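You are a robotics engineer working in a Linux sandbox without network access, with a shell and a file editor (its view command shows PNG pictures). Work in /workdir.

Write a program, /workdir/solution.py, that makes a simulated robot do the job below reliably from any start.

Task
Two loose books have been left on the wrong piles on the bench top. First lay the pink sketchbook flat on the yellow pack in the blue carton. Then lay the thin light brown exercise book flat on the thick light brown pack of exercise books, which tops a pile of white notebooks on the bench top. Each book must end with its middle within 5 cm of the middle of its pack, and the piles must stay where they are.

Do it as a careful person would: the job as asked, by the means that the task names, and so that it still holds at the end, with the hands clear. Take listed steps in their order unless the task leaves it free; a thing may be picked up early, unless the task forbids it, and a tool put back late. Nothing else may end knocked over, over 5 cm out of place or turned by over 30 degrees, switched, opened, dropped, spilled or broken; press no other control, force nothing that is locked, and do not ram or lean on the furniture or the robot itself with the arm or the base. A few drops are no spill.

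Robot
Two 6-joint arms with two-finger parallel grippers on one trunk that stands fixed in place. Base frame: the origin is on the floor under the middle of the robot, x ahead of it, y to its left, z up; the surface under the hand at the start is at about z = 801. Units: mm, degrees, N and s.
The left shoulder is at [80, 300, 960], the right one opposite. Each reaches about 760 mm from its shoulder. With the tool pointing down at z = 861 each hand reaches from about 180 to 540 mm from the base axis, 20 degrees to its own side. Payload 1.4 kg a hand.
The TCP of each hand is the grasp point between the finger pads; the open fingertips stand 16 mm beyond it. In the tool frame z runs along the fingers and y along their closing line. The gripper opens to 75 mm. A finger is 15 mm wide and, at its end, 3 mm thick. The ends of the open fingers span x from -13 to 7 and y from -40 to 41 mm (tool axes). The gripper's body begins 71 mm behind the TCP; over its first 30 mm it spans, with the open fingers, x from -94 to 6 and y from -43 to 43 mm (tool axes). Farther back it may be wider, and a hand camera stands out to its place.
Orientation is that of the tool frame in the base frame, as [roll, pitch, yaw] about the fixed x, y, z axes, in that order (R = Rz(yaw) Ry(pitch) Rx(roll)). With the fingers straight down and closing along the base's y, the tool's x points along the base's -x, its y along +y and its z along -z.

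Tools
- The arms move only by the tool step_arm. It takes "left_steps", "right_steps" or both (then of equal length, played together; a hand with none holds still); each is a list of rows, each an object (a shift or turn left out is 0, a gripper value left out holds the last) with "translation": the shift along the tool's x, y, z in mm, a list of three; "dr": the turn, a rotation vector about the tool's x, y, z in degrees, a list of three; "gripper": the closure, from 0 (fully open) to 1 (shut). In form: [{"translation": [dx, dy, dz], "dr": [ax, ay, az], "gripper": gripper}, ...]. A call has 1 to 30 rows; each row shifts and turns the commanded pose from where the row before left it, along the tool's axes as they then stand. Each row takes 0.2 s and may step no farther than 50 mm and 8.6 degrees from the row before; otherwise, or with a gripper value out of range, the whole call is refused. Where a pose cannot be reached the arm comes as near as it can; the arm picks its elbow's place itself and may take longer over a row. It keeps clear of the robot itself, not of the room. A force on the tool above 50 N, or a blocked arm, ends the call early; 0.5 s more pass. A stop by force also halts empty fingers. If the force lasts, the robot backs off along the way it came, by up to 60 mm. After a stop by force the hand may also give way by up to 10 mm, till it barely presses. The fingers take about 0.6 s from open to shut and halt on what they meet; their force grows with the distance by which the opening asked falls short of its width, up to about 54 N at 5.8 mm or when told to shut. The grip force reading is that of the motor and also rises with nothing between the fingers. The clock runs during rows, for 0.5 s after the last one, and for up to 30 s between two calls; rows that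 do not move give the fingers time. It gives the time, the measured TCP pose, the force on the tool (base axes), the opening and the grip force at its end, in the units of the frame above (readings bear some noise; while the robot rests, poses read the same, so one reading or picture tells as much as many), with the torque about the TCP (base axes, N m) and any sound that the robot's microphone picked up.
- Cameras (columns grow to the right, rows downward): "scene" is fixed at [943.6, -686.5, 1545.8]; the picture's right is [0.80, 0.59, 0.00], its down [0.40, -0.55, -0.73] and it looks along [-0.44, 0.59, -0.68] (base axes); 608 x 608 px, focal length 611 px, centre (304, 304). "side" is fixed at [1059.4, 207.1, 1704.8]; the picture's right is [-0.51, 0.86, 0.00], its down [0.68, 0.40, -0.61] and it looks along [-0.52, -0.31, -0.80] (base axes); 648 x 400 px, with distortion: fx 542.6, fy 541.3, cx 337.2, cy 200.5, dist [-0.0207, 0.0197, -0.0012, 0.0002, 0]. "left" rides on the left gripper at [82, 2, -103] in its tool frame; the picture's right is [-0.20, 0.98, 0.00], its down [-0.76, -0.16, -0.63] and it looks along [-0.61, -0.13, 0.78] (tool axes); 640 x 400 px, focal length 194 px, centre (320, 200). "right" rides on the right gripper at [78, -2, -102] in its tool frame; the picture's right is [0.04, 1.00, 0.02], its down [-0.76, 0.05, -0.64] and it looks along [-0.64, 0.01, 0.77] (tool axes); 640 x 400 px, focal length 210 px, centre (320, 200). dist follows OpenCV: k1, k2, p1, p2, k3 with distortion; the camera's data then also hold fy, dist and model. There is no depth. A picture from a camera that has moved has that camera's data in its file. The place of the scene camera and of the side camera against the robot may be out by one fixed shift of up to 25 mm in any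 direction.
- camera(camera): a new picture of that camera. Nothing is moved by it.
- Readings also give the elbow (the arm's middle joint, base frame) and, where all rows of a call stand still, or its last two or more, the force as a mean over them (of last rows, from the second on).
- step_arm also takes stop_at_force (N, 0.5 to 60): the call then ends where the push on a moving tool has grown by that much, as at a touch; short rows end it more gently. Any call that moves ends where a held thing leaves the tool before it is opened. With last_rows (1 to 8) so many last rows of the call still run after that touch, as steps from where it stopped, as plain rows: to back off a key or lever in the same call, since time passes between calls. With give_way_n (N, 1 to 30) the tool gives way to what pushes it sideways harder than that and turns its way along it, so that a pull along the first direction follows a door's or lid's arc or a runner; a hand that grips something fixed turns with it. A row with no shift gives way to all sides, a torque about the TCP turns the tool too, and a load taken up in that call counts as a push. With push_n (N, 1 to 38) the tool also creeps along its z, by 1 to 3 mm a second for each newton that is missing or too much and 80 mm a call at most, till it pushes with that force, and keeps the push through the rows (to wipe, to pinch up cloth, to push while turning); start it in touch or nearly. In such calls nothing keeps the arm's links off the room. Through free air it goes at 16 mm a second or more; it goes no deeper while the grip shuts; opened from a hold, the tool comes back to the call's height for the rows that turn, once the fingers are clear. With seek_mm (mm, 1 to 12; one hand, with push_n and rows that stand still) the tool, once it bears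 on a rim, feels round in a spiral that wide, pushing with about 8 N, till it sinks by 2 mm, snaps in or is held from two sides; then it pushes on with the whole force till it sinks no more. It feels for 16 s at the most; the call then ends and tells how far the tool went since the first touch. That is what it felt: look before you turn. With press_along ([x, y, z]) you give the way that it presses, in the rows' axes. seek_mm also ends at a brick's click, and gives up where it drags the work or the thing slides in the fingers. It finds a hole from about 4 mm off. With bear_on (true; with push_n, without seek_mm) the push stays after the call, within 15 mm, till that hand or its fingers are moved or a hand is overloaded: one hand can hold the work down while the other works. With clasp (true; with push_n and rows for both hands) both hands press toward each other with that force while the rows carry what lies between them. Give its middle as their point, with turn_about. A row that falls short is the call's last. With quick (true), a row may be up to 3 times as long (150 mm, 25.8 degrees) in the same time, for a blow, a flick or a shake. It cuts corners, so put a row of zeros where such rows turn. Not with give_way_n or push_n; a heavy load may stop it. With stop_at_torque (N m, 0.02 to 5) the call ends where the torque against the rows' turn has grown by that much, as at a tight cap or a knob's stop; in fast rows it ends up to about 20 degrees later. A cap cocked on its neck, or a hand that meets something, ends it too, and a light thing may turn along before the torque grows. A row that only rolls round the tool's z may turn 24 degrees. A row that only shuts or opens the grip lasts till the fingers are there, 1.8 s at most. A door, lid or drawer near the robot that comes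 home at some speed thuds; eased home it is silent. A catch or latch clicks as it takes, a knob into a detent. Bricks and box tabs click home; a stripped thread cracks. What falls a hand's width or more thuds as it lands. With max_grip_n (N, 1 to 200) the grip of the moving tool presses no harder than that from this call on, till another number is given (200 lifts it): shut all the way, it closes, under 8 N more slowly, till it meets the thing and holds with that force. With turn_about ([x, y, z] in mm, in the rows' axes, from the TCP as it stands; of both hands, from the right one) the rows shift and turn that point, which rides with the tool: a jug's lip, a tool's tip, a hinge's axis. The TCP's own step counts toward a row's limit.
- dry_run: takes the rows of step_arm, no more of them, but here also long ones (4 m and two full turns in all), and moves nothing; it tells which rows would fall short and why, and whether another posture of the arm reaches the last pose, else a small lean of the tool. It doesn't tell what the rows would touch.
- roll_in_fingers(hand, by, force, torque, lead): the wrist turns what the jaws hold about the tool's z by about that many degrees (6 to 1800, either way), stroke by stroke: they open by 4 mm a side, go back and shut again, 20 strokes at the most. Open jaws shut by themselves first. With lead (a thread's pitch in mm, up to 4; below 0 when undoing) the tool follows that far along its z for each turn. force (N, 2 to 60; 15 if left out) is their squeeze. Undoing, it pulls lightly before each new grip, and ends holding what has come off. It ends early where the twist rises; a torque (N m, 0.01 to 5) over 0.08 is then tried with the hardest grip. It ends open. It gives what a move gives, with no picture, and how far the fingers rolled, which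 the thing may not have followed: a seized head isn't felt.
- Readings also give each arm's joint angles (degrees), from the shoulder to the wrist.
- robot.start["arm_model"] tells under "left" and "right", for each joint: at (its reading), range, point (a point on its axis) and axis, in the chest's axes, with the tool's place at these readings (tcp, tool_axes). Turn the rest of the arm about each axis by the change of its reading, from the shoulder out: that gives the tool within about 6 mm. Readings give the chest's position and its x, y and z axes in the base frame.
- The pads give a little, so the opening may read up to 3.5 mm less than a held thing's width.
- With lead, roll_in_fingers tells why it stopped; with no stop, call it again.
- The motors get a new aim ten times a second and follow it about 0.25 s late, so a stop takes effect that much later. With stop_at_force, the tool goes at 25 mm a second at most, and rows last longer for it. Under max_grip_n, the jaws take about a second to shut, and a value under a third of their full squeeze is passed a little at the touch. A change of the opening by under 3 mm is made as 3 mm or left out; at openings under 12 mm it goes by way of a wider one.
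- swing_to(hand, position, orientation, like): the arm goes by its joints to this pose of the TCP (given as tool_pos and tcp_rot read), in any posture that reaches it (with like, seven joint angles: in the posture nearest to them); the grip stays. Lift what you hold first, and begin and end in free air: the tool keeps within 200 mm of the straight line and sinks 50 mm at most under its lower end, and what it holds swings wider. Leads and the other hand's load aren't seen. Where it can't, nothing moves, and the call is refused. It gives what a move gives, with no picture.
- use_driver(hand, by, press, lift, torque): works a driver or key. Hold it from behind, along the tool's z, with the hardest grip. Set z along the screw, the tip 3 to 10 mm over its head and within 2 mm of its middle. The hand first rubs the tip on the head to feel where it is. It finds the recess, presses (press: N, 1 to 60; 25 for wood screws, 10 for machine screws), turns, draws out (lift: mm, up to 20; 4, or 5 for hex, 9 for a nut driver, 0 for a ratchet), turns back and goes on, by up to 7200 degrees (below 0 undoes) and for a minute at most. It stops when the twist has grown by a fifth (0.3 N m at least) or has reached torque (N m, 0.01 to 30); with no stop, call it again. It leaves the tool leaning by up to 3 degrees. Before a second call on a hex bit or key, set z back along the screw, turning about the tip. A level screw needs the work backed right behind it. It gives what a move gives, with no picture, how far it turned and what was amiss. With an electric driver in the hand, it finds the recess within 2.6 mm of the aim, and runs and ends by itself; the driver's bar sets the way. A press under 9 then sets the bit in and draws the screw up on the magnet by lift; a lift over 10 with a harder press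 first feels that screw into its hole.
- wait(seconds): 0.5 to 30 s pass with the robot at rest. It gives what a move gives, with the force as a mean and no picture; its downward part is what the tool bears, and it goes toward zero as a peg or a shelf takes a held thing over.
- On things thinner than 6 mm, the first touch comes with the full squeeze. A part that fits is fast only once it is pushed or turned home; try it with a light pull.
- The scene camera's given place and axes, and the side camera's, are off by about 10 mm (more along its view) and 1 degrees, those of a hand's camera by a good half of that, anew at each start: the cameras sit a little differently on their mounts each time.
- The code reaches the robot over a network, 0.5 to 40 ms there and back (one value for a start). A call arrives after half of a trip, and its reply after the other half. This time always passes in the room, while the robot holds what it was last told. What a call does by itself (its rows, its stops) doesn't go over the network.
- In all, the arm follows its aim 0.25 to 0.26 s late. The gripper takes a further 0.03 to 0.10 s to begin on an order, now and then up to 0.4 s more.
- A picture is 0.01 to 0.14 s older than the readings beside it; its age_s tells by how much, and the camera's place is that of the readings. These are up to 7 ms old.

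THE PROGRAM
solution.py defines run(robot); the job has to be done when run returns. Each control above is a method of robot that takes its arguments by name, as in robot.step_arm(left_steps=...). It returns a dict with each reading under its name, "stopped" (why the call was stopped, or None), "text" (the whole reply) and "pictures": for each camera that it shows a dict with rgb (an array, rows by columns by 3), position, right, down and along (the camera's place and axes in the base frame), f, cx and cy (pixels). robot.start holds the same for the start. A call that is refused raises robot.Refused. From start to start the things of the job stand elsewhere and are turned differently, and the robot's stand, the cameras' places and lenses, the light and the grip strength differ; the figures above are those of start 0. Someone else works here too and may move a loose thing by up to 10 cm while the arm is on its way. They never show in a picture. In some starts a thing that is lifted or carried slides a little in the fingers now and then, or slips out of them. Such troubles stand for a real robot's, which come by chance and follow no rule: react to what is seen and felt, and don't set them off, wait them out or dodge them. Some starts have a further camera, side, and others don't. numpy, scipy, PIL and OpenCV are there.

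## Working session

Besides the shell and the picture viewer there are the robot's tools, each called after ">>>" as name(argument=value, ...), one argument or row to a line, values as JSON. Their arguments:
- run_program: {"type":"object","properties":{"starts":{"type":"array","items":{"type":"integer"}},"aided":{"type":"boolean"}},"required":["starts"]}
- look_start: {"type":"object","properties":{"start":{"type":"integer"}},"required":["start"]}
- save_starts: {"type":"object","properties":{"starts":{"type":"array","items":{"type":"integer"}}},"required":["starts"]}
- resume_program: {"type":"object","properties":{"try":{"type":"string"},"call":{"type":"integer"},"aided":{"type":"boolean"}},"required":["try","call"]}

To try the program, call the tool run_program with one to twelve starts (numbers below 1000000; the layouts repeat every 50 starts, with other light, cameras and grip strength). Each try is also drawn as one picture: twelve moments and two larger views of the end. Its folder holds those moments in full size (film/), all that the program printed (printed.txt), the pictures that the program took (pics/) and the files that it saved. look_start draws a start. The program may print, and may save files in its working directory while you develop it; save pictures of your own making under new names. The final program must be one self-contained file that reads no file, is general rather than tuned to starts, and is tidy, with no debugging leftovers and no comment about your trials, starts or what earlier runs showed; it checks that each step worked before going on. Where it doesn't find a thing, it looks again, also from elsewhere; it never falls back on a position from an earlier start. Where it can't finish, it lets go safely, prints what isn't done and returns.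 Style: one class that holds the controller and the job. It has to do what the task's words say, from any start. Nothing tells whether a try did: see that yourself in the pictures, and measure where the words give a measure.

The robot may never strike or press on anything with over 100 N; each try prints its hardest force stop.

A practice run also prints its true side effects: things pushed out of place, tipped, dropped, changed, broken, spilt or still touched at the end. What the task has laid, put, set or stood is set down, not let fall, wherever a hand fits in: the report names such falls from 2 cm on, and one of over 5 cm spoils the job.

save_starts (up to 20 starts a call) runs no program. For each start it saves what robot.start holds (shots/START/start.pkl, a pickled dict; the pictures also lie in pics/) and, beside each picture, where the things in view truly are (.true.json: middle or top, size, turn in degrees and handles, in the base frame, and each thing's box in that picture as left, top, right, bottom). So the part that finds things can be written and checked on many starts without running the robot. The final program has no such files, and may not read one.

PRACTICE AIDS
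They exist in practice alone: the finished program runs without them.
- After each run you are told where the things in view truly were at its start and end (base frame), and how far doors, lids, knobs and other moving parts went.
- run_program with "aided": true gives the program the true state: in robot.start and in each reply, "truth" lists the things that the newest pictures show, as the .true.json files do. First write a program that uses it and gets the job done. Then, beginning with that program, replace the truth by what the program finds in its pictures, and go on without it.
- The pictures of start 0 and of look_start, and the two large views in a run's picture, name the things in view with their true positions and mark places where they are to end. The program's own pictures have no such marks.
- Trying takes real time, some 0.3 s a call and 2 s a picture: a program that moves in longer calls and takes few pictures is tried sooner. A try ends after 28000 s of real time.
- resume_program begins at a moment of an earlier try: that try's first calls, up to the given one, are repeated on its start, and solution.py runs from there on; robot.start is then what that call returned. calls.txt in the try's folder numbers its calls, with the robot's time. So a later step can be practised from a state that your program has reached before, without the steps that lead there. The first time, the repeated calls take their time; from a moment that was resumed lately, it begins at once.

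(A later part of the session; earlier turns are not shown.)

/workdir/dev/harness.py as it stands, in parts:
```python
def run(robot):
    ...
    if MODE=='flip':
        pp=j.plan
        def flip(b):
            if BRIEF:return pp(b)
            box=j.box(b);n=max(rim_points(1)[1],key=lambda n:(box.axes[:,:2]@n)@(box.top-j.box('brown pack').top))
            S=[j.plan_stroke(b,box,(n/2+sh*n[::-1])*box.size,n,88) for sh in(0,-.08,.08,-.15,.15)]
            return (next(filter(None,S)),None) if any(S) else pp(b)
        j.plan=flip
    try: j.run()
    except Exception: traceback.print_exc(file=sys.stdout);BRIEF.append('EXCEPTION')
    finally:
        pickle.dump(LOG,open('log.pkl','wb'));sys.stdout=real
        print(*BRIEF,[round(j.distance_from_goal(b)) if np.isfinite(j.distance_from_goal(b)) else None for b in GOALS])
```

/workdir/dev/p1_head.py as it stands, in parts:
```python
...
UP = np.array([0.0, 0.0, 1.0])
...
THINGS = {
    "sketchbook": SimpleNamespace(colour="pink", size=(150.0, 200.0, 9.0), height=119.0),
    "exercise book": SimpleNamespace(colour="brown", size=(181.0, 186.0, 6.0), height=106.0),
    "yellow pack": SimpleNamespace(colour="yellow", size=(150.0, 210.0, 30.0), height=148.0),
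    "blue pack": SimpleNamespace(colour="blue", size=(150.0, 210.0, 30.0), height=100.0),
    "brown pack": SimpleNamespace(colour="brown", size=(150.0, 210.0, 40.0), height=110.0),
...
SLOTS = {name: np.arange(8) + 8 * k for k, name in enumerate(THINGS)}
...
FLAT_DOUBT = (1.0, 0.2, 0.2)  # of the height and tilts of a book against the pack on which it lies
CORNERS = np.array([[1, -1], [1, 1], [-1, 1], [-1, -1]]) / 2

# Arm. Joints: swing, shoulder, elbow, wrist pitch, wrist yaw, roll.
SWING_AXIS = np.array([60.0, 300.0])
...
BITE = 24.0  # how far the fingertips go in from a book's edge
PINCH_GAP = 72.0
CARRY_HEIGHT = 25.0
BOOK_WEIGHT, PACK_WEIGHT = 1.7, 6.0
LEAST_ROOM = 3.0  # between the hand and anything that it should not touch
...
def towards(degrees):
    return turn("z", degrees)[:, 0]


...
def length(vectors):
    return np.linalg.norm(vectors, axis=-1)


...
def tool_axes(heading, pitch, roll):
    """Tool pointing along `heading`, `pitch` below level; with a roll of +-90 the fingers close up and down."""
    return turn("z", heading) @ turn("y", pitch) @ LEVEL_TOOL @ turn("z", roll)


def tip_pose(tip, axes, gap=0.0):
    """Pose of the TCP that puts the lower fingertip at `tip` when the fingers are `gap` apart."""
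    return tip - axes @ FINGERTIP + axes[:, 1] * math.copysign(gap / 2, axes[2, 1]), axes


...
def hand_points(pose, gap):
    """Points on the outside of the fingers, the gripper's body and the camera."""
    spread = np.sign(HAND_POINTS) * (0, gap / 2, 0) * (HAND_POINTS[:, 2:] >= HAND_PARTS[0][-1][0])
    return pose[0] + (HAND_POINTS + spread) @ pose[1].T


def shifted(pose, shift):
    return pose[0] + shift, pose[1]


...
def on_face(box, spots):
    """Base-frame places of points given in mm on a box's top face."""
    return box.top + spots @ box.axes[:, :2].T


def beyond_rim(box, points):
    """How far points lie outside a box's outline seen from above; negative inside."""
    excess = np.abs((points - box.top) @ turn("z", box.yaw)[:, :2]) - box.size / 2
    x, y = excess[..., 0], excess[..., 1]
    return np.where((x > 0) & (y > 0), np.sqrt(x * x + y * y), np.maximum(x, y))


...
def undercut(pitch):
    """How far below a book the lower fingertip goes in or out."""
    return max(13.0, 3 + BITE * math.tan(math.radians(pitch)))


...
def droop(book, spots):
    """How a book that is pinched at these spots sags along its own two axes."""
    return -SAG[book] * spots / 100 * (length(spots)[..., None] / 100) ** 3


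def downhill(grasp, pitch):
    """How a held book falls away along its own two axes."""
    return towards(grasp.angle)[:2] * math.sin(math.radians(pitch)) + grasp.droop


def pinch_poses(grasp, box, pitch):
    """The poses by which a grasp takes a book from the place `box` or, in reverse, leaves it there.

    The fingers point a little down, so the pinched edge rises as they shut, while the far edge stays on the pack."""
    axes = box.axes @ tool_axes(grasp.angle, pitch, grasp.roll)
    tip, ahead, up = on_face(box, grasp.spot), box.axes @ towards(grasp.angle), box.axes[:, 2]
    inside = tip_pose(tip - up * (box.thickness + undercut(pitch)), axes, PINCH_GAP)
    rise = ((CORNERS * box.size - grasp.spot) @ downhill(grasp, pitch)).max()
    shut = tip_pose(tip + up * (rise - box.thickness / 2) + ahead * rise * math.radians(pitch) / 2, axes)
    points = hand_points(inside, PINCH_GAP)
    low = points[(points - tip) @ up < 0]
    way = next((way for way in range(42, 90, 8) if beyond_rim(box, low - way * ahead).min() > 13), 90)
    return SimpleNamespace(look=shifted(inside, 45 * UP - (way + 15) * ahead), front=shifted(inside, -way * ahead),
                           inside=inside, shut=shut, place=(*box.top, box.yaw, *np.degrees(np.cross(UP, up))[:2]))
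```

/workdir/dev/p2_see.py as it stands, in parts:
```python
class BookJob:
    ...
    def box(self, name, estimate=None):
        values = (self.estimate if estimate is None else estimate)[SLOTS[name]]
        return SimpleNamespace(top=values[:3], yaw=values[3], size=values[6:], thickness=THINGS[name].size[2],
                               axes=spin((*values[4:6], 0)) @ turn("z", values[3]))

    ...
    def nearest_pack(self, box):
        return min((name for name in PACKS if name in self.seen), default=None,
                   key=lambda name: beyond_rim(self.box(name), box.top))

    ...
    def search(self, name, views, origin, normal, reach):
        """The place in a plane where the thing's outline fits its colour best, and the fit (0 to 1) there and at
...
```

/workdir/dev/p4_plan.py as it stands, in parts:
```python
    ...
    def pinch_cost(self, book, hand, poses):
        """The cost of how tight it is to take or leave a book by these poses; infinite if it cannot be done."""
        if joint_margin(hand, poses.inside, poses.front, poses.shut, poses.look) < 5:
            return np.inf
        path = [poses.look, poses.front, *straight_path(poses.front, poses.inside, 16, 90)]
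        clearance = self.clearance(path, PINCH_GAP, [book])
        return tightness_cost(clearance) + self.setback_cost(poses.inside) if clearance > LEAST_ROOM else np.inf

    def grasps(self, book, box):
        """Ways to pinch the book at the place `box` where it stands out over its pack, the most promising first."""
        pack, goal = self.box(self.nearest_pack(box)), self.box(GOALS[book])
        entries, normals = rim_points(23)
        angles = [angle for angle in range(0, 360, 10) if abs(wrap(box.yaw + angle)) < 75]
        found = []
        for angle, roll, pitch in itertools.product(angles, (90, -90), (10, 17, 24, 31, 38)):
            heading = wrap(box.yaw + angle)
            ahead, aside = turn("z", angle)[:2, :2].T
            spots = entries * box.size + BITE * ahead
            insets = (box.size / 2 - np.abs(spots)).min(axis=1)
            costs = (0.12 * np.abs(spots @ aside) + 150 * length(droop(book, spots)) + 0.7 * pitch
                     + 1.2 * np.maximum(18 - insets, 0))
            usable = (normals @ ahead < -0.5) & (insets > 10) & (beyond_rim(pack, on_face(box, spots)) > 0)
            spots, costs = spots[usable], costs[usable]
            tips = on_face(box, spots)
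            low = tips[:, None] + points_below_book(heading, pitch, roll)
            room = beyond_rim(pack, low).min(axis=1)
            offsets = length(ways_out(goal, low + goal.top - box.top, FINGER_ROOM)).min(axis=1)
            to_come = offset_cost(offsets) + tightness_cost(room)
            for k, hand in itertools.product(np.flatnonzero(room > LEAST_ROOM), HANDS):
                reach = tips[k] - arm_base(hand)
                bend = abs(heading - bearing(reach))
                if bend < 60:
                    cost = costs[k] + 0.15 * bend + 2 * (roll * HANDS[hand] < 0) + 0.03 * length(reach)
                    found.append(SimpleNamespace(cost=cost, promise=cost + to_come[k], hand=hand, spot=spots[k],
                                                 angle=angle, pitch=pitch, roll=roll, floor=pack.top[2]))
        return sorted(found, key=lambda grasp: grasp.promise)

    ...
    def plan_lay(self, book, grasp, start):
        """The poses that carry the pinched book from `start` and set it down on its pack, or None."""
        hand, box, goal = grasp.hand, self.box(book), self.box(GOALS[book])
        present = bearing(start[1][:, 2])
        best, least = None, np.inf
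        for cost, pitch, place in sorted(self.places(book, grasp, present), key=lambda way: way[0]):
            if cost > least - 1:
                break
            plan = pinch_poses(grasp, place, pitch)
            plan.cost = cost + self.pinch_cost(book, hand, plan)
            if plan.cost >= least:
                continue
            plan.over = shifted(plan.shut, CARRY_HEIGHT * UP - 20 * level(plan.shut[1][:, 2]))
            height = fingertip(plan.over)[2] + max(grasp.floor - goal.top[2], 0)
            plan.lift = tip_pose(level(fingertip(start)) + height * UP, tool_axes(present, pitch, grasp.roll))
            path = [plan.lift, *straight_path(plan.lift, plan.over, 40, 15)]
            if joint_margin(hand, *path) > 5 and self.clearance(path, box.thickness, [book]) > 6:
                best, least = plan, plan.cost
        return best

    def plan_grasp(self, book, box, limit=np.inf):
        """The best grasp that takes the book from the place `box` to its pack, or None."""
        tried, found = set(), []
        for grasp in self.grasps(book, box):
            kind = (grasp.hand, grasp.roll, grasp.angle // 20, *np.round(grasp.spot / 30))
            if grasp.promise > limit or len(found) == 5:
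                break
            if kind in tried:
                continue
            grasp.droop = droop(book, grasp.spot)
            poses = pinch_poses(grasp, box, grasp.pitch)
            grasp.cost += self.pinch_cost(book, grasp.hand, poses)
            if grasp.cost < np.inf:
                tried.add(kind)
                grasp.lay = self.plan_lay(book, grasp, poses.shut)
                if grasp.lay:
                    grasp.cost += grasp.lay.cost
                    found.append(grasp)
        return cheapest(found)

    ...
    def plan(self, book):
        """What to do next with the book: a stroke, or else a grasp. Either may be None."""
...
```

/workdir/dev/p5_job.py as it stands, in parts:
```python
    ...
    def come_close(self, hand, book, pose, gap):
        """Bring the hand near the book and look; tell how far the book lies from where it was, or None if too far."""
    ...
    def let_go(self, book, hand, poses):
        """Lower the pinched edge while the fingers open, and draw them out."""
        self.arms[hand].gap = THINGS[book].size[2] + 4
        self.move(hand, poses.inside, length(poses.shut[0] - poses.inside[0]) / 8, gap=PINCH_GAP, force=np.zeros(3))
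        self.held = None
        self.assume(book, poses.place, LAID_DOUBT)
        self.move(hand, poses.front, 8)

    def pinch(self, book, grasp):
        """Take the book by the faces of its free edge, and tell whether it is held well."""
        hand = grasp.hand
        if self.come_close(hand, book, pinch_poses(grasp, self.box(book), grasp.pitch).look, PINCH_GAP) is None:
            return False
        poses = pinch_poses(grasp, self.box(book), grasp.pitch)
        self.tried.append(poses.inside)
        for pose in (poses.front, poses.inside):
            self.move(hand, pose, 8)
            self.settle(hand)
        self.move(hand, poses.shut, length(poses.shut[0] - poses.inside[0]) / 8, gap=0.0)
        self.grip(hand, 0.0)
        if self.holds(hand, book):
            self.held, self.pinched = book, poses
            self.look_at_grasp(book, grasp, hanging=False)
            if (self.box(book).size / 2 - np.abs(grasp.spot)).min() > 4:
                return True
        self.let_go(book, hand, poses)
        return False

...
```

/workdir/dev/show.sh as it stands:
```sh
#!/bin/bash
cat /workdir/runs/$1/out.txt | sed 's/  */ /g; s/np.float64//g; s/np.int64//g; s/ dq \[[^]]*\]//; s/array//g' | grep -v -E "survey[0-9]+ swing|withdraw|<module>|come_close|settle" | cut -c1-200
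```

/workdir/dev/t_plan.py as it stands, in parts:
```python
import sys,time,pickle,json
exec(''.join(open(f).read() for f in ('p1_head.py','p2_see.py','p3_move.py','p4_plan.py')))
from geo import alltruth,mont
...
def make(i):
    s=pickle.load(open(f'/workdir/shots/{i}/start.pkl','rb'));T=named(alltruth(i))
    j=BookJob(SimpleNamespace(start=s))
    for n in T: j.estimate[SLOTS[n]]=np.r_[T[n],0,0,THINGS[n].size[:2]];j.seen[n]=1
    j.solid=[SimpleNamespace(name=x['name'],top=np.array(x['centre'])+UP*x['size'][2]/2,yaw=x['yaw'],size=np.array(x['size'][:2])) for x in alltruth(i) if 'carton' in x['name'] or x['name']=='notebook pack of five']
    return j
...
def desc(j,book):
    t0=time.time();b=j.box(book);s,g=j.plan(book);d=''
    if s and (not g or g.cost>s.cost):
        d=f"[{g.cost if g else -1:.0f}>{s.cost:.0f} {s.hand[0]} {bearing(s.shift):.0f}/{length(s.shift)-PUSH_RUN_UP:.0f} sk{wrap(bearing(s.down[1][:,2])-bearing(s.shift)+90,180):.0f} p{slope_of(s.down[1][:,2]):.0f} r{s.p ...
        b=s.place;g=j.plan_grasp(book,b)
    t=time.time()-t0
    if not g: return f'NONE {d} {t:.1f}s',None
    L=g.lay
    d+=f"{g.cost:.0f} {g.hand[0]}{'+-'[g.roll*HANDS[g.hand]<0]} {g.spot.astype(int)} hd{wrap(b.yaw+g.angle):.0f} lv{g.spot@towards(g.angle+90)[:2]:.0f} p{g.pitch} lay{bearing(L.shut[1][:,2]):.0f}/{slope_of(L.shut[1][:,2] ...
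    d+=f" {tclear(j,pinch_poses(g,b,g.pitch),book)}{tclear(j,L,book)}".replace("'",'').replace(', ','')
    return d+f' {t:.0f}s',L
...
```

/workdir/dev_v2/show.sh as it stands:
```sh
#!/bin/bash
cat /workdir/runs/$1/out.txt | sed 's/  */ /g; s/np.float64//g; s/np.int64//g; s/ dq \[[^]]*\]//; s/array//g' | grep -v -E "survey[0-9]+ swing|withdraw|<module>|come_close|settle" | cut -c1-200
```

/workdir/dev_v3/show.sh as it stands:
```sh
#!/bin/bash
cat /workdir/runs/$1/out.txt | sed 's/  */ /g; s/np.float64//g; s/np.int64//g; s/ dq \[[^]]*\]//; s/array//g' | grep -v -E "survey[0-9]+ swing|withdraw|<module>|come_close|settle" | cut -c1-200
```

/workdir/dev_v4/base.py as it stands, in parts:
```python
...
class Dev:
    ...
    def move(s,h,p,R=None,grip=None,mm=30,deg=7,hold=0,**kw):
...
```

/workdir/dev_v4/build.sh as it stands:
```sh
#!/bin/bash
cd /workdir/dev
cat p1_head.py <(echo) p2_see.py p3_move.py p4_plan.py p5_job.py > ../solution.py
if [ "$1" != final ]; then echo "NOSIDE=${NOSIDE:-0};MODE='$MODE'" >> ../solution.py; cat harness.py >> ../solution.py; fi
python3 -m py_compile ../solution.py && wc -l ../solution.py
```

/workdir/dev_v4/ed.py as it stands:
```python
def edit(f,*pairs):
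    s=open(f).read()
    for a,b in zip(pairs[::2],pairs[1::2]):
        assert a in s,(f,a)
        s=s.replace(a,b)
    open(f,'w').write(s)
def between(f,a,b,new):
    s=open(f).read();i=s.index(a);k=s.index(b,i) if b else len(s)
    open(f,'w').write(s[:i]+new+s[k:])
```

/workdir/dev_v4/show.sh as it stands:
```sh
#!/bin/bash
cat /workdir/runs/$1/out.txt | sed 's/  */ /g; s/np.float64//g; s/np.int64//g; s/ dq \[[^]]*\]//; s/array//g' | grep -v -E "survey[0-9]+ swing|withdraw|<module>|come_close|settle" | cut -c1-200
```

View /workdir/runs/022_start3621/film.png

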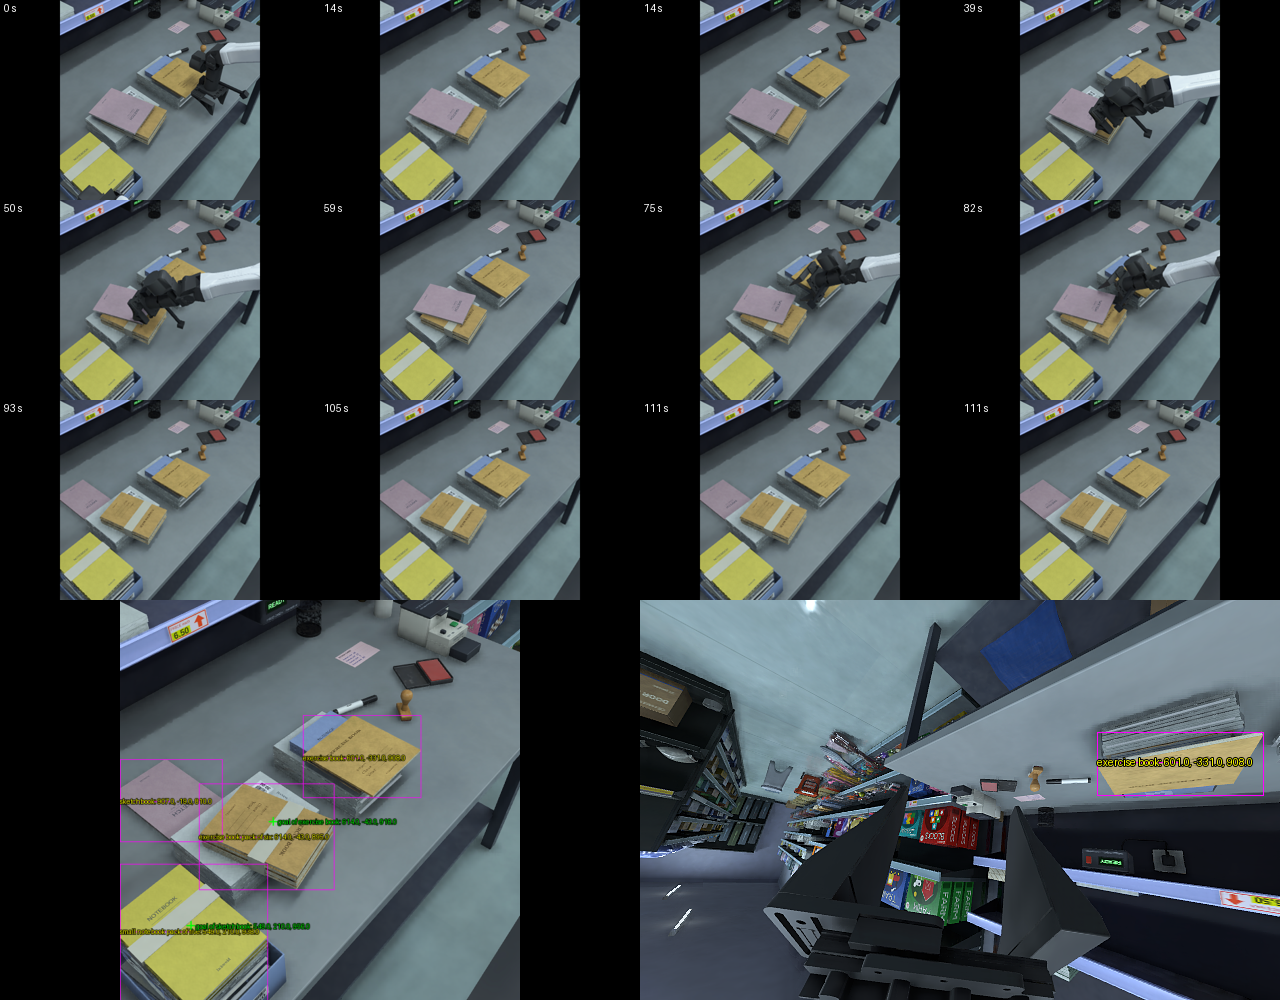

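```bash
cd /workdir/dev && python3 - <<'E'
from ed import *
between('p1_head.py','def pinch_poses(',None,'''def pinch_poses(grasp, box, pack, pitch):
    """The poses by which a grasp takes a book from the place `box` on a pack or, in reverse, leaves it there.

    The fingers point down, so the pinched edge rises as they shut, while the far part stays on the pack. Steep
    fingers first catch the book, askew and with a gap, before it slopes enough to slide away."""
    axes = box.axes @ tool_axes(grasp.angle, pitch, grasp.roll)
    tip, ahead, up = on_face(box, grasp.spot), box.axes @ towards(grasp.angle), box.axes[:, 2]
    face = FACE_POINTS * box.size
    overhang = beyond_rim(pack, on_face(box, face))
    borne = face[overhang <= max(0, overhang[len(face) // 2])]

    def tilted(slope, resting, gap=0.0):
        rise = ((resting - grasp.spot) @ downhill(grasp, slope)).max()
        middle = rise - box.thickness / 2 - BITE * math.sin(math.radians(pitch - slope)) - min(gap, box.thickness) / 2
        return tip_pose(tip + up * middle + ahead * rise * math.radians(slope) / 2, axes, gap)

    askew = math.radians(max(pitch - SAFE_SLOPE, 0))
    gap = (box.thickness - 2 + BITE * math.sin(askew)) / math.cos(askew) if askew else 0.0
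    inside = tip_pose(tip - up * (box.thickness + undercut(pitch)), axes, PINCH_GAP)
    points = hand_points(inside, PINCH_GAP)
    low = points[(points - tip) @ up < 0]
    way = next((way for way in range(42, 90, 8) if beyond_rim(box, low - way * ahead).min() > 13), 90)
    return SimpleNamespace(look=shifted(inside, 45 * UP - (way + 15) * ahead), front=shifted(inside, -way * ahead),
                           inside=inside, caught=tilted(min(pitch, SAFE_SLOPE), borne, gap), gap=gap,
                           shut=tilted(pitch, borne), aloft=tilted(pitch, face),
                           place=(*box.top, box.yaw, *np.degrees(np.cross(UP, up))[:2]))
''')
edit('p1_head.py','''[-1, -1]]) / 2
''','''[-1, -1]]) / 2
FACE_POINTS = np.array(list(itertools.product(np.linspace(-0.5, 0.5, 21), repeat=2)))
''','PINCH_GAP = 72.0\n','PINCH_GAP = 72.0\nSAFE_SLOPE = 12.0  # up to which a book does not slide off its pack\n')
edit('p4_plan.py','pinch_poses(grasp, place, pitch)','pinch_poses(grasp, place, goal, pitch)',
 'plan.over = shifted(plan.shut, ','plan.over = shifted(plan.aloft, ',
 '        tried, found = set(), []\n','        pack, tried, found = self.box(self.nearest_pack(box)), set(), []\n',
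 'pinch_poses(grasp, box, grasp.pitch)','pinch_poses(grasp, box, pack, grasp.pitch)',
 '''        clearance = self.clearance(path, PINCH_GAP, [book])
''','''        clearance = self.clearance(path, PINCH_GAP, [book])
        if clearance > LEAST_ROOM:
            clearance = min(clearance, self.clearance([poses.caught], poses.gap, [book]))
''',
 '''+ 150 * length(droop(book, spots)) + 0.7 * pitch
                     + 1.2 * np.maximum(18 - insets, 0))''','''+ 150 * length(droop(book, spots))
                     + 1.2 * np.maximum(18 - insets, 0) + 0.7 * pitch + max(pitch - 24, 0))''')
edit('p5_job.py','''        self.arms[hand].gap = THINGS[book].size[2] + 4
        self.move(hand, poses.inside, length(poses.shut[0] - poses.inside[0]) / 8, gap=PINCH_GAP, force=np.zeros(3))
''','''        if poses.gap:
            self.move(hand, poses.caught, 14, gap=poses.gap)
        self.arms[hand].gap = max(poses.gap, THINGS[book].size[2]) + 4
        self.move(hand, poses.inside, length(poses.caught[0] - poses.inside[0]) / 8, gap=PINCH_GAP, force=np.zeros(3))
''','''        hand = grasp.hand
        if self.come_close(hand, book, pinch_poses(grasp, self.box(book), grasp.pitch).look, PINCH_GAP) is None:
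            return False
        poses = pinch_poses(grasp, self.box(book), grasp.pitch)
''','''        hand, pack = grasp.hand, self.nearest_pack(self.box(book))
        poses = pinch_poses(grasp, self.box(book), self.box(pack), grasp.pitch)
        if self.come_close(hand, book, poses.look, PINCH_GAP) is None:
            return False
        poses = pinch_poses(grasp, self.box(book), self.box(pack), grasp.pitch)
''','''        self.move(hand, poses.shut, length(poses.shut[0] - poses.inside[0]) / 8, gap=0.0)
''','''        self.move(hand, poses.caught, length(poses.caught[0] - poses.inside[0]) / 8, gap=poses.gap)
        if poses.gap:
            self.move(hand, poses.shut, 14, gap=0.0)
''')
edit('t_plan.py','pinch_poses(g,b,g.pitch)','pinch_poses(g,b,j.box(j.nearest_pack(b)),g.pitch)')
E
cat > t_catch.py <<'E'
from t_plan import *
j=make(21);j.estimate[SLOTS['sketchbook'][[0,1,3]]]=672,-55,111
b=j.box('sketchbook');p=j.box('brown pack')
for pitch in (10,17,24,31,38):
    g=SimpleNamespace(spot=np.array([-60.7,76.8]),angle=260,roll=90,hand='right');g.droop=droop('sketchbook',g.spot)
    P=pinch_poses(g,b,p,pitch)
    print(pitch,round(P.gap,1),*[(k,getattr(P,k)[0]-P.inside[0],round(j.clearance([getattr(P,k)],gp,['sketchbook']))) for k,gp in(('inside',72),('caught',P.gap),('shut',9),('aloft',9))])
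print(desc(j,'sketchbook')[0])
E
python3 t_catch.py | sed 's/array//g'
```

```text
10 0.0 ('inside', ([0., 0., 0.]), -5) ('caught', ([-4., -1.,  8.]), 5) ('shut', ([-4., -1.,  8.]), 5) ('aloft', ([-3., -1., 17.]), 11)
17 9.1 ('inside', ([0., 0., 0.]), -5) ('caught', ([-6., -1., 11.]), 15) ('shut', ([-5., -1., 23.]), 26) ('aloft', ([-2., -0., 39.]), 43)
24 12.3 ('inside', ([0., 0., 0.]), -3) ('caught', ([-9., -2., 12.]), 23) ('shut', ([-3., -1., 38.]), 51) ('aloft', ([ 1.,  0., 62.]), 74)
31 15.7 ('inside', ([0., 0., 0.]), 0) ('caught', ([-11.,  -2.,  16.]), 20) ('shut', ([-1., -0., 56.]), 63) ('aloft', ([ 7.,  1., 87.]), 94)
38 19.5 ('inside', ([0., 0., 0.]), 4) ('caught', ([-13.,  -2.,  21.]), 18) ('shut', ([ 3.,  1., 75.]), 75) ('aloft', ([ 15.,   3., 111.]), 112)
[118>110 r -69/25 sk0 p36 r4] 99 r+ [-41  77] hd45 lv-13 p31 lay55/6 o16 (3exer)(14yell) 10s
```

```bash
cd /workdir/dev && python3 - <<'E'
from ed import *
edit('p1_head.py','        middle = rise','        height = rise','up * middle +','up * height +')
edit('harness.py',"    try: j.run()","""    if MODE=='steep':
        gs,pl=j.grasps,j.places
        j.grasps=lambda b,box:[g for g in gs(b,box) if g.pitch==38]
        j.places=lambda *a:[w for w in pl(*a) if w[1]==26]
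    try: j.run()""")
E
MODE=steep ./build.sh
```

```text
1259 ../solution.py
```

>>> run_program(
  starts=[3621,258,273,288,267],
  aided=true,
)

```text
start 3621: the program ran to its end; ended at 208 s after 136 calls; force stops 0; side effects: none; picture: runs/023_start3621/film.png
truly, at the start (base frame, mm): sketchbook middle [656.0, -24.0, 920.0], turned 102.0 degrees; small notebook pack of five middle [549.0, 210.0, 938.0], turned -91.0 degrees; exercise book middle [603.0, -331.0, 908.0], turned -91.0 degrees; exercise book pack of six middle [614.0, -42.0, 895.0], turned 102.0 degrees; small notebook pack of five middle [648.0, -332.0, 890.0], turned -91.0 degrees; small notebook pack of five middle [540.0, 217.0, 828.0], turned 94.0 degrees; small notebook pack of five middle [549.0, 210.0, 904.0], turned -93.0 degrees; small notebook pack of five middle [552.0, 209.0, 866.0], turned -92.0 degrees; display carton middle [551.0, 216.0, 856.0], turned -91.0 degrees; notebook pack of five middle [668.0, -332.0, 858.0], turned -91.0 degrees; notebook pack of five middle [668.0, -332.0, 823.0], turned -91.0 degrees; bench basket pull handle middle [633.0, 409.0, 1031.0], turned to -0.0 degrees (shut 0.0, open 140.0); notebook pack of five middle [676.0, -44.0, 858.0], turned -1.0 degrees; notebook pack of five middle [676.0, -44.0, 823.0], turned -1.0 degrees; rubber stamp middle [669.0, -623.0, 844.0], turned -44.0 degrees; bench basket front left wheel middle [734.0, 258.0, 836.0], turned to 0.0 degrees (shut 0.0, open 360.0)
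truly, at the end (base frame, mm): sketchbook middle [536.0, 202.0, 957.0], turned 125.0 degrees; small notebook pack of five middle [549.0, 209.0, 938.0], turned -91.0 degrees; exercise book middle [589.0, -60.0, 918.0], turned -98.0 degrees; exercise book pack of six middle [600.0, -47.0, 895.0], turned 104.0 degrees
truly, parts that move: bench basket pull handle turns from 0 (shut) to 140 (open) degrees: -0 at the start, -0 to -0 on the way, -0 at the end; bench basket front left wheel turns from 0 (shut) to 360 (open) degrees: 0 at the start, 0 to 0 on the way, 0 at the end; bench basket front handle turns from 0 (shut) to 92 (open) degrees: -0 at the start, -0 to -0 on the way, -0 at the end; scanner power switch turns from -9 (shut) to 9 (open) degrees: 9 at the start, 9 to 9 on the way, 9 at the end
push:sk pinch:sk lay:sk pinch:ex push:ex pinch:ex lay:ex [12, 16]

start 258: the program ran to its end; ended at 104 s after 70 calls; force stops 0; side effects: none; picture: runs/023_start258/film.png
truly, at the start (base frame, mm): sketchbook middle [663.0, -34.0, 910.0], turned -179.0 degrees; small notebook pack of five middle [539.0, 196.0, 928.0], turned -84.0 degrees; exercise book middle [637.0, -339.0, 898.0], turned -88.0 degrees; exercise book pack of six middle [673.0, -78.0, 885.0], turned -179.0 degrees; small notebook pack of five middle [539.0, 196.0, 894.0], turned -86.0 degrees; small notebook pack of five middle [542.0, 196.0, 856.0], turned -85.0 degrees; small notebook pack of five middle [542.0, 204.0, 818.0], turned 93.0 degrees; display carton middle [556.0, 204.0, 847.0], turned -88.0 degrees; small notebook pack of five middle [682.0, -338.0, 880.0], turned -88.0 degrees; notebook pack of five middle [702.0, -337.0, 848.0], turned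 -88.0 degrees; notebook pack of five middle [702.0, -337.0, 813.0], turned -88.0 degrees; bench basket pull handle middle [627.0, 401.0, 1021.0], turned to -0.0 degrees (shut 0.0, open 140.0); notebook pack of five middle [694.0, -57.0, 848.0], turned 2.0 degrees; notebook pack of five middle [694.0, -57.0, 813.0], turned 2.0 degrees; rubber stamp middle [638.0, -608.0, 834.0], turned -70.0 degrees; bench basket front left wheel middle [736.0, 256.0, 826.0], turned to 0.0 degrees (shut 0.0, open 360.0)
truly, at the end (base frame, mm): sketchbook middle [533.0, 187.0, 947.0], turned 152.0 degrees; small notebook pack of five middle [539.0, 196.0, 928.0], turned -84.0 degrees; exercise book middle [675.0, -81.0, 908.0], turned -89.0 degrees; exercise book pack of six middle [672.0, -78.0, 885.0], turned -179.0 degrees
truly, parts that move: bench basket pull handle turns from 0 (shut) to 140 (open) degrees: -0 at the start, -0 to -0 on the way, -0 at the end; bench basket front left wheel turns from 0 (shut) to 360 (open) degrees: 0 at the start, 0 to 0 on the way, 0 at the end; bench basket front handle turns from 0 (shut) to 92 (open) degrees: -0 at the start, -0 to -0 on the way, -0 at the end; bench basket front right wheel turns from 0 (shut) to 360 (open) degrees: 0 at the start, 0 to 0 on the way, 0 at the end; white ruled notebook cover turns from 0 (shut) to 180 (open) degrees: -0 at the start, -0 to -0 on the way, -0 at the end; scanner power switch turns from -9 (shut) to 9 (open) degrees: 9 at the start, 9 to 9 on the way, 9 at the end
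pinch:sk lay:sk pinch:ex lay:ex [8, 4]

start 273: the program ran to its end; ended at 95 s after 57 calls; force stops 0; side effects: none; picture: runs/023_start273/film.png
truly, at the start (base frame, mm): sketchbook middle [705.0, 59.0, 919.0], turned 92.0 degrees; small notebook pack of five middle [607.0, 306.0, 937.0], turned -97.0 degrees; exercise book middle [632.0, -235.0, 907.0], turned -93.0 degrees; exercise book pack of six middle [660.0, 49.0, 894.0], turned 92.0 degrees; small notebook pack of five middle [677.0, -238.0, 889.0], turned -93.0 degrees; display carton middle [597.0, 312.0, 858.0], turned -93.0 degrees; small notebook pack of five middle [601.0, 313.0, 827.0], turned 79.0 degrees; small notebook pack of five middle [607.0, 306.0, 903.0], turned -99.0 degrees; small notebook pack of five middle [610.0, 305.0, 865.0], turned -98.0 degrees; notebook pack of five middle [697.0, -239.0, 857.0], turned -93.0 degrees; notebook pack of five middle [697.0, -239.0, 822.0], turned -93.0 degrees; rubber stamp middle [613.0, -563.0, 843.0], turned -146.0 degrees; marker pen middle [738.0, -471.0, 814.0], turned -55.0 degrees
truly, at the end (base frame, mm): sketchbook middle [924.0, 17.0, 809.0], turned 96.0 degrees; small notebook pack of five middle [607.0, 306.0, 937.0], turned -97.0 degrees; exercise book middle [632.0, -235.0, 907.0], turned -93.0 degrees; exercise book pack of six middle [660.0, 49.0, 894.0], turned 92.0 degrees
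truly, parts that move: bench basket pull handle turns from 0 (shut) to 140 (open) degrees: -0 at the start, -0 to -0 on the way, -0 at the end; bench basket front left wheel turns from 0 (shut) to 360 (open) degrees: 0 at the start, 0 to 0 on the way, 0 at the end; bench basket front handle turns from 0 (shut) to 92 (open) degrees: -0 at the start, -0 to -0 on the way, -0 at the end
push:sk pinch:sk STOP [None, None]

start 288: the program ran to its end; ended at 143 s after 94 calls; force stops 0; side effects: none; picture: runs/023_start288/film.png
truly, at the start (base frame, mm): sketchbook middle [682.0, 28.0, 917.0], turned 90.0 degrees; small notebook pack of five middle [573.0, 289.0, 935.0], turned 91.0 degrees; exercise book middle [607.0, -259.0, 905.0], turned -93.0 degrees; exercise book pack of six middle [637.0, 19.0, 892.0], turned 90.0 degrees; small notebook pack of five middle [652.0, -261.0, 887.0], turned -93.0 degrees; small notebook pack of five middle [564.0, 288.0, 825.0], turned 90.0 degrees; small notebook pack of five middle [570.0, 289.0, 863.0], turned 91.0 degrees; small notebook pack of five middle [573.0, 289.0, 901.0], turned 90.0 degrees; display carton middle [569.0, 288.0, 853.0], turned -93.0 degrees; notebook pack of five middle [672.0, -262.0, 855.0], turned -93.0 degrees; notebook pack of five middle [672.0, -262.0, 820.0], turned -93.0 degrees; rubber stamp middle [611.0, -510.0, 841.0], turned -97.0 degrees; marker pen middle [699.0, -545.0, 811.0], turned -75.0 degrees; bench basket pull handle middle [656.0, 479.0, 1028.0], turned to -0.0 degrees (shut 0.0, open 140.0); notebook pack of five middle [697.0, 15.0, 855.0], turned -4.0 degrees; notebook pack of five middle [697.0, 15.0, 820.0], turned -4.0 degrees
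truly, at the end (base frame, mm): sketchbook middle [574.0, 272.0, 954.0], turned 94.0 degrees; small notebook pack of five middle [573.0, 289.0, 934.0], turned 91.0 degrees; exercise book middle [635.0, -6.0, 915.0], turned -41.0 degrees; exercise book pack of six middle [637.0, 19.0, 892.0], turned 90.0 degrees
truly, parts that move: bench basket pull handle turns from 0 (shut) to 140 (open) degrees: -0 at the start, -0 to -0 on the way, -0 at the end; bench basket front left wheel turns from 0 (shut) to 360 (open) degrees: 0 at the start, 0 to 0 on the way, 0 at the end; bench basket front handle turns from 0 (shut) to 92 (open) degrees: -0 at the start, -0 to -0 on the way, -0 at the end
push:sk pinch:sk lay:sk pinch:ex lay:ex [18, 23]

start 267: the program ran to its end; ended at 134 s after 91 calls; force stops 0; side effects: none; picture: runs/023_start267/film.png
truly, at the start (base frame, mm): sketchbook middle [646.0, 3.0, 917.0], turned 14.0 degrees; small notebook pack of five middle [546.0, 300.0, 935.0], turned -96.0 degrees; exercise book middle [606.0, -245.0, 905.0], turned -90.0 degrees; exercise book pack of six middle [627.0, 45.0, 893.0], turned 14.0 degrees; small notebook pack of five middle [546.0, 300.0, 901.0], turned -97.0 degrees; display carton middle [543.0, 300.0, 854.0], turned -90.0 degrees; small notebook pack of five middle [549.0, 300.0, 863.0], turned -96.0 degrees; small notebook pack of five middle [548.0, 305.0, 825.0], turned 84.0 degrees; small notebook pack of five middle [651.0, -245.0, 888.0], turned -90.0 degrees; notebook pack of five middle [671.0, -245.0, 855.0], turned -90.0 degrees; notebook pack of five middle [671.0, -245.0, 820.0], turned -90.0 degrees; rubber stamp middle [620.0, -497.0, 842.0], turned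 -112.0 degrees; bench basket pull handle middle [621.0, 495.0, 1028.0], turned to -0.0 degrees (shut 0.0, open 140.0); notebook pack of five middle [672.0, 43.0, 855.0], turned 5.0 degrees; notebook pack of five middle [669.0, 47.0, 820.0], turned 4.0 degrees
truly, at the end (base frame, mm): sketchbook middle [546.0, 307.0, 955.0], turned 37.0 degrees; small notebook pack of five middle [546.0, 300.0, 935.0], turned -96.0 degrees; exercise book middle [633.0, 49.0, 915.0], turned -80.0 degrees; exercise book pack of six middle [627.0, 45.0, 893.0], turned 14.0 degrees; small notebook pack of five middle [546.0, 300.0, 901.0], turned -97.0 degrees; small notebook pack of five middle [549.0, 300.0, 863.0], turned -96.0 degrees
truly, parts that move: bench basket pull handle turns from 0 (shut) to 140 (open) degrees: -0 at the start, -0 to -0 on the way, -0 at the end; bench basket front handle turns from 0 (shut) to 92 (open) degrees: -0 at the start, -0 to -0 on the way, -0 at the end
push:sk pinch:sk lay:sk pinch:ex lay:ex [7, 7]
```

```bash
cd /workdir/dev; ./show.sh 023_start273 | sed -n '/ACT pinch/,$p' | head -22; for r in 3621 288 267 258; do echo == $r;./show.sh 023_start$r | sed -n '/PLAN/,/GRASP/p' | grep -E "PLAN|pinch1|GRASP|T " | cut -c1-130 | grep -v "gap 7[12]" | head -18; done
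```

```text
ACT pinch sketchbook 
 #39 reach_out773 swing768 r tip [616. -68.7 969.1] err [1.2 5.4 4. ] gap 72.0
UPDATE 45 ['scene', 'side', 'right'] sk[ 3 -2 -2 0]1.0 ex[ 1 -3 -2 0]1.0 ye[ 1 1 -2 0]0.9 bl[ 1 -2 -3 0]0.4 br[ 2 -2 -2 0]0.6 [-5. -0.6 2.7 0.4 -0.1 -1.1]
 #46 pinch1077 move739 r tip [628. -61.5 919.7] err [-0.2 2.9 0.5] gap 72.0
 #47 pinch1077 move739 r tip [662.3 -39.2 920.2] err [ 0.8 -0.4 0.9] gap 72.0
 T sketchbook [730. 14. 943.5 98. 21. ]
STOPPED stopped in row 8 (right hand): the held thing left the tool; the commanded pose is now the measured one
 T sketchbook [775. 11. 920.5 92. 19. ]
Starting over: the right arm fell short: out of reach.
 T sketchbook [924. 17. 813.5 96. 0. ]
 #50 back_off1121 grip744 r tip [659. -42.3 965.3] err [-1.3 -0.6 -2.6] gap 30.2
 #51 back_off1122 move739 r tip [624.7 -67.5 990. ] err [-1.4 -0.5 -3.9] gap 30.2
UPDATE 59 ['scene', 'side', 'right'] sk[-219 -16 107 0]0.1 ex[ 1 -3 -3 0]1.0 ye[ 1 1 -3 0]0.9 bl[ 0 -3 -3 0]0.4 br[ 1 -2 -3 0]0.6 [ 1.1 0.4 4.5 1. -0.5 -0.7]
UPDATE 69 ['scene', 'side', 'left', 'right'] ex[ 1 -3 -3 0]1.0 ye[ 1 0 -3 0]0.9 bl[ 1 -3 -3 0]0.4 br[ 2 -2 -3 0]0.9 sk[ 3 -1 -3 0]1.0 [-0.7 2.2 3.3 0.8 -0.1 -0.9]
The hands cannot get at the sketchbook.
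Not done: the sketchbook does not lie flat on the middle of the yellow pack.
Not done: the exercise book does not lie flat on the middle of the brown pack.
== 3621
PLAN sketchbook {'cost': (116.5), 'promise': (93.0), 'hand': 'right', 'spot': ([-50.3, 76.5]), 'angle': (270), 'pitch': (38), 'rol
ACT pinch sketchbook 
 T sketchbook [679. -62. 932.5 106. 10. ]
 #52 pinch1079 move739 r tip [ 620.3 -134.9 940.7] err [-0.8 -2. -5.2] gap 20.0
 T sketchbook [680. -61. 950.5 107. 39. ]
 T brown pack [600. -47. 915. 103. 0.]
 #53 pinch1081 move739 r tip [ 636.7 -130.6 997.5] err [-1.7 -2.3 -7. ] gap 8.8
 #54 pinch1082 grip744 r tip [ 636.6 -130.5 997.9] err [-1.8 -2.3 -6.7] gap 8.8
GRASP [-53.4 80.2] -93 [ 0.9 -1.3]
PLAN exercise book {'cost': (123.5), 'promise': (96.5), 'hand': 'right', 'spot': ([49.1, 73.1]), 'angle': (240), 'pitch': (38), 'r
ACT pinch exercise book 
 T exercise book [ 612. -339. 911. -93. 0.]
 T exercise book [ 625. -350. 911. -94. 0.]
 #92 pinch1079 move739 r tip [ 542.1 -288.9 989. ] err [-2.3 -0.9 2.6] gap 16.5
 #93 pinch1081 move739 r tip [ 576.9 -307.7 1080.3] err [-2.5 1.5 2.8] gap 0.0
 #94 pinch1082 grip744 r tip [ 576.9 -307.7 1080.3] err [-2.5 1.5 2.8] gap 0.0
ACT push exercise book ('right', ([ -2.6, -37.9, -0. ]), ([ 652. , -268.7, 927.3]), -4, 36, ([ 623.5, -375.1, 915.3]), 84)
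 T exercise book [ 617. -386. 911. -96. 0.]
== 288
PLAN sketchbook {'cost': (99.7), 'promise': (85.5), 'hand': 'right', 'spot': ([-59.9, 73.7]), 'angle': (310), 'pitch': (38), 'roll
ACT pinch sketchbook 
 T sketchbook [699. 1. 937.5 90. 20. ]
 #46 pinch1079 move739 r tip [629.2 -59.5 958.9] err [ 2.5 -0.8 8.6] gap 19.7
 T sketchbook [710. 7. 970.5 98. 36. ]
 #47 pinch1081 move739 r tip [ 650.4 -45.2 1028.2] err [ 3.2 -5.8 -3.3] gap 8.8
 #48 pinch1082 grip744 r tip [ 650.4 -45.1 1028.2] err [ 3.2 -5.7 -3.3] gap 8.8
GRASP [-68.8 80.6] -49 [ 1.2 -1.4]
PLAN exercise book {'cost': (107.4), 'promise': (115.3), 'hand': 'right', 'spot': ([-15.3, 69.8]), 'angle': (270), 'pitch': (38), 
ACT pinch exercise book 
 #88 pinch1077 move739 r tip [ 518.4 -268.5 903. ] err [-2.3 -0.1 -4. ] gap 74.6
 #92 pinch1077 move739 r tip [ 563.4 -269.2 907.2] err [0.6 0.9 0.1] gap 74.6
 T exercise book [ 622. -260. 929. -92. 13.]
 #93 pinch1079 move739 r tip [ 550.6 -270.1 942.5] err [-0. -0.4 -1.8] gap 15.6
 T exercise book [ 634. -258. 966. -92. 39.]
 #94 pinch1081 move739 r tip [ 576.7 -270.7 1012.8] err [-1.7 0.2 -5.1] gap 5.3
 #95 pinch1082 grip744 r tip [ 576.7 -270.7 1012.8] err [-1.7 0.2 -5.1] gap 5.3
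GRASP [-24.5 77.4] -91 [ 1. -4.4]
== 267
PLAN sketchbook {'cost': (104.2), 'promise': (105.1), 'hand': 'right', 'spot': ([-52.1, -71.4]), 'angle': (10), 'pitch': (38), 'ro
ACT pinch sketchbook 
 T sketchbook [657. -12. 932.5 13. 11. ]
 #49 pinch1079 move739 r tip [ 622.9 -100.3 937. ] err [-1.7 -2.6 -5.4] gap 19.6
 T sketchbook [668. -8. 965.5 13. 37. ]
 #50 pinch1081 move739 r tip [ 645. -92.3 1002.2] err [ 0.9 -1.9 -5.1] gap 8.9
 #51 pinch1082 grip744 r tip [ 645. -92.2 1002.4] err [ 0.9 -1.8 -4.9] gap 8.9
GRASP [-61.1 -71.4] 6 [0.8 1.1]
PLAN exercise book {'cost': (89.7), 'promise': (72.9), 'hand': 'right', 'spot': ([-69.6, 0. ]), 'angle': (0), 'pitch': (38), 'roll
ACT pinch exercise book 
 T exercise book [ 624. -246. 927. -90. 12.]
 #88 pinch1079 move739 r tip [ 550.7 -250.7 938.9] err [-0.9 0. -1.5] gap 16.6
 T exercise book [ 639. -243. 965. -91. 38.]
 #89 pinch1081 move739 r tip [ 578.6 -248.6 1010.6] err [-0.4 2.1 -3.5] gap 5.2
 #90 pinch1082 grip744 r tip [ 578.7 -248.9 1010.6] err [-0.3 1.9 -3.5] gap 5.2
GRASP [-85.2 -2.6] 1 [ 4. -0.]
== 258
PLAN sketchbook {'cost': (114.5), 'promise': (162.1), 'hand': 'left', 'spot': ([-51.3, 83.4]), 'angle': (0), 'pitch': (38), 'roll'
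ACT pinch sketchbook 
 T sketchbook [ 680. -34. 931.5 -180. 14. ]
 #24 pinch1079 move739 l tip [618.2 46.4 951.4] err [-1. 2.1 6.9] gap 19.8
 T sketchbook [ 694. -36. 954.5 -177. 36. ]
 #25 pinch1081 move739 l tip [637.4 44.6 999.8] err [-0.5 -0. -3.4] gap 8.6
 #26 pinch1082 grip744 l tip [637.4 44.6 999.8] err [-0.5 -0. -3.4] gap 8.6
GRASP [-65.5 89.6] -1 [ 1.1 -1.8]
PLAN exercise book {'cost': (89.6), 'promise': (72.9), 'hand': 'right', 'spot': ([-0. , 69.8]), 'angle': (270), 'pitch': (38), 'ro
ACT pinch exercise book 
 T exercise book [ 654. -337. 922. -88. 13.]
 #63 pinch1079 move739 r tip [ 577.8 -346.3 944.4] err [ 2.4 -1.5 1.9] gap 16.2
 T exercise book [ 663. -338. 958. -88. 39.]
 #64 pinch1081 move739 r tip [ 600.6 -344.7 1012.2] err [-1.8 -0.5 -3.9] gap 5.3
 #65 pinch1082 grip744 r tip [ 600.6 -344.7 1012.2] err [-1.8 -0.5 -3.9] gap 5.3
GRASP [-2.4 79.1] -90 [ 0. -4.1]
```

```bash
cd /workdir/dev && cat > t_bite.py <<'E'
import glob,re,sys,math
import numpy as np
D={}
for f in sorted(sum((glob.glob(f'/workdir/runs/{p}_*/out.txt') for p in sys.argv[1:]),[])):
    plan=None
    for l in open(f):
        l=l.replace('np.float64','').replace('np.int64','').replace('array','')
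        if l.startswith('PLAN') and 'spot' in l:
            sp=np.array(re.search(r"'spot': \(\[([^]]*)\]",l).group(1).split(','),float);a=float(re.search(r"'angle': \(([^)]*)",l).group(1));p=int(re.search(r"'pitch': \(([^)]*)",l).group(1));plan=(l[5:7],p,sp,a)
        if l.startswith('GRASP') and plan:
            g=np.array(re.search(r'\[([^]]*)\]',l).group(1).split(),float)
            D.setdefault(plan[:2],[]).append((g-plan[2])@(math.cos(math.radians(plan[3])),math.sin(math.radians(plan[3]))));plan=None
for k in sorted(D):print(k,len(D[k]),np.round(np.percentile(D[k],[0,10,50,90,100]) if len(D[k])>8 else D[k]))
E
python3 t_bite.py '01[789]' '02[012]'; python3 t_bite.py 023; ./show.sh 023_start273 | grep -E "PLAN|T sk" | head -5
```

```text
('ex', 10) 51 [ -9.  -2.   1.   3. 101.]
('ex', 17) 1 [1.]
('sk', 10) 48 [-3. -1.  1.  3.  3.]
('sk', 17) 4 [-1.  2. -5. -5.]
('sk', 31) 1 [-2.]
('ex', 38) 4 [ -9. -16.  -8.  -9.]
('sk', 38) 4 [-14.  -9. -11.  -4.]
 T sketchbook [705. 59. 923.5 92. 0. ]
 T sketchbook [714. 5. 923.5 98. 0. ]
PLAN sketchbook {'cost': (104.7), 'promise': (81.3), 'hand': 'right', 'spot': ([-44.7, 79.9]), 'angle': (300), 'pitch': (38), 'roll': (-90)}
 T sketchbook [730. 14. 943.5 98. 21. ]
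 T sketchbook [775. 11. 920.5 92. 19. ]
```

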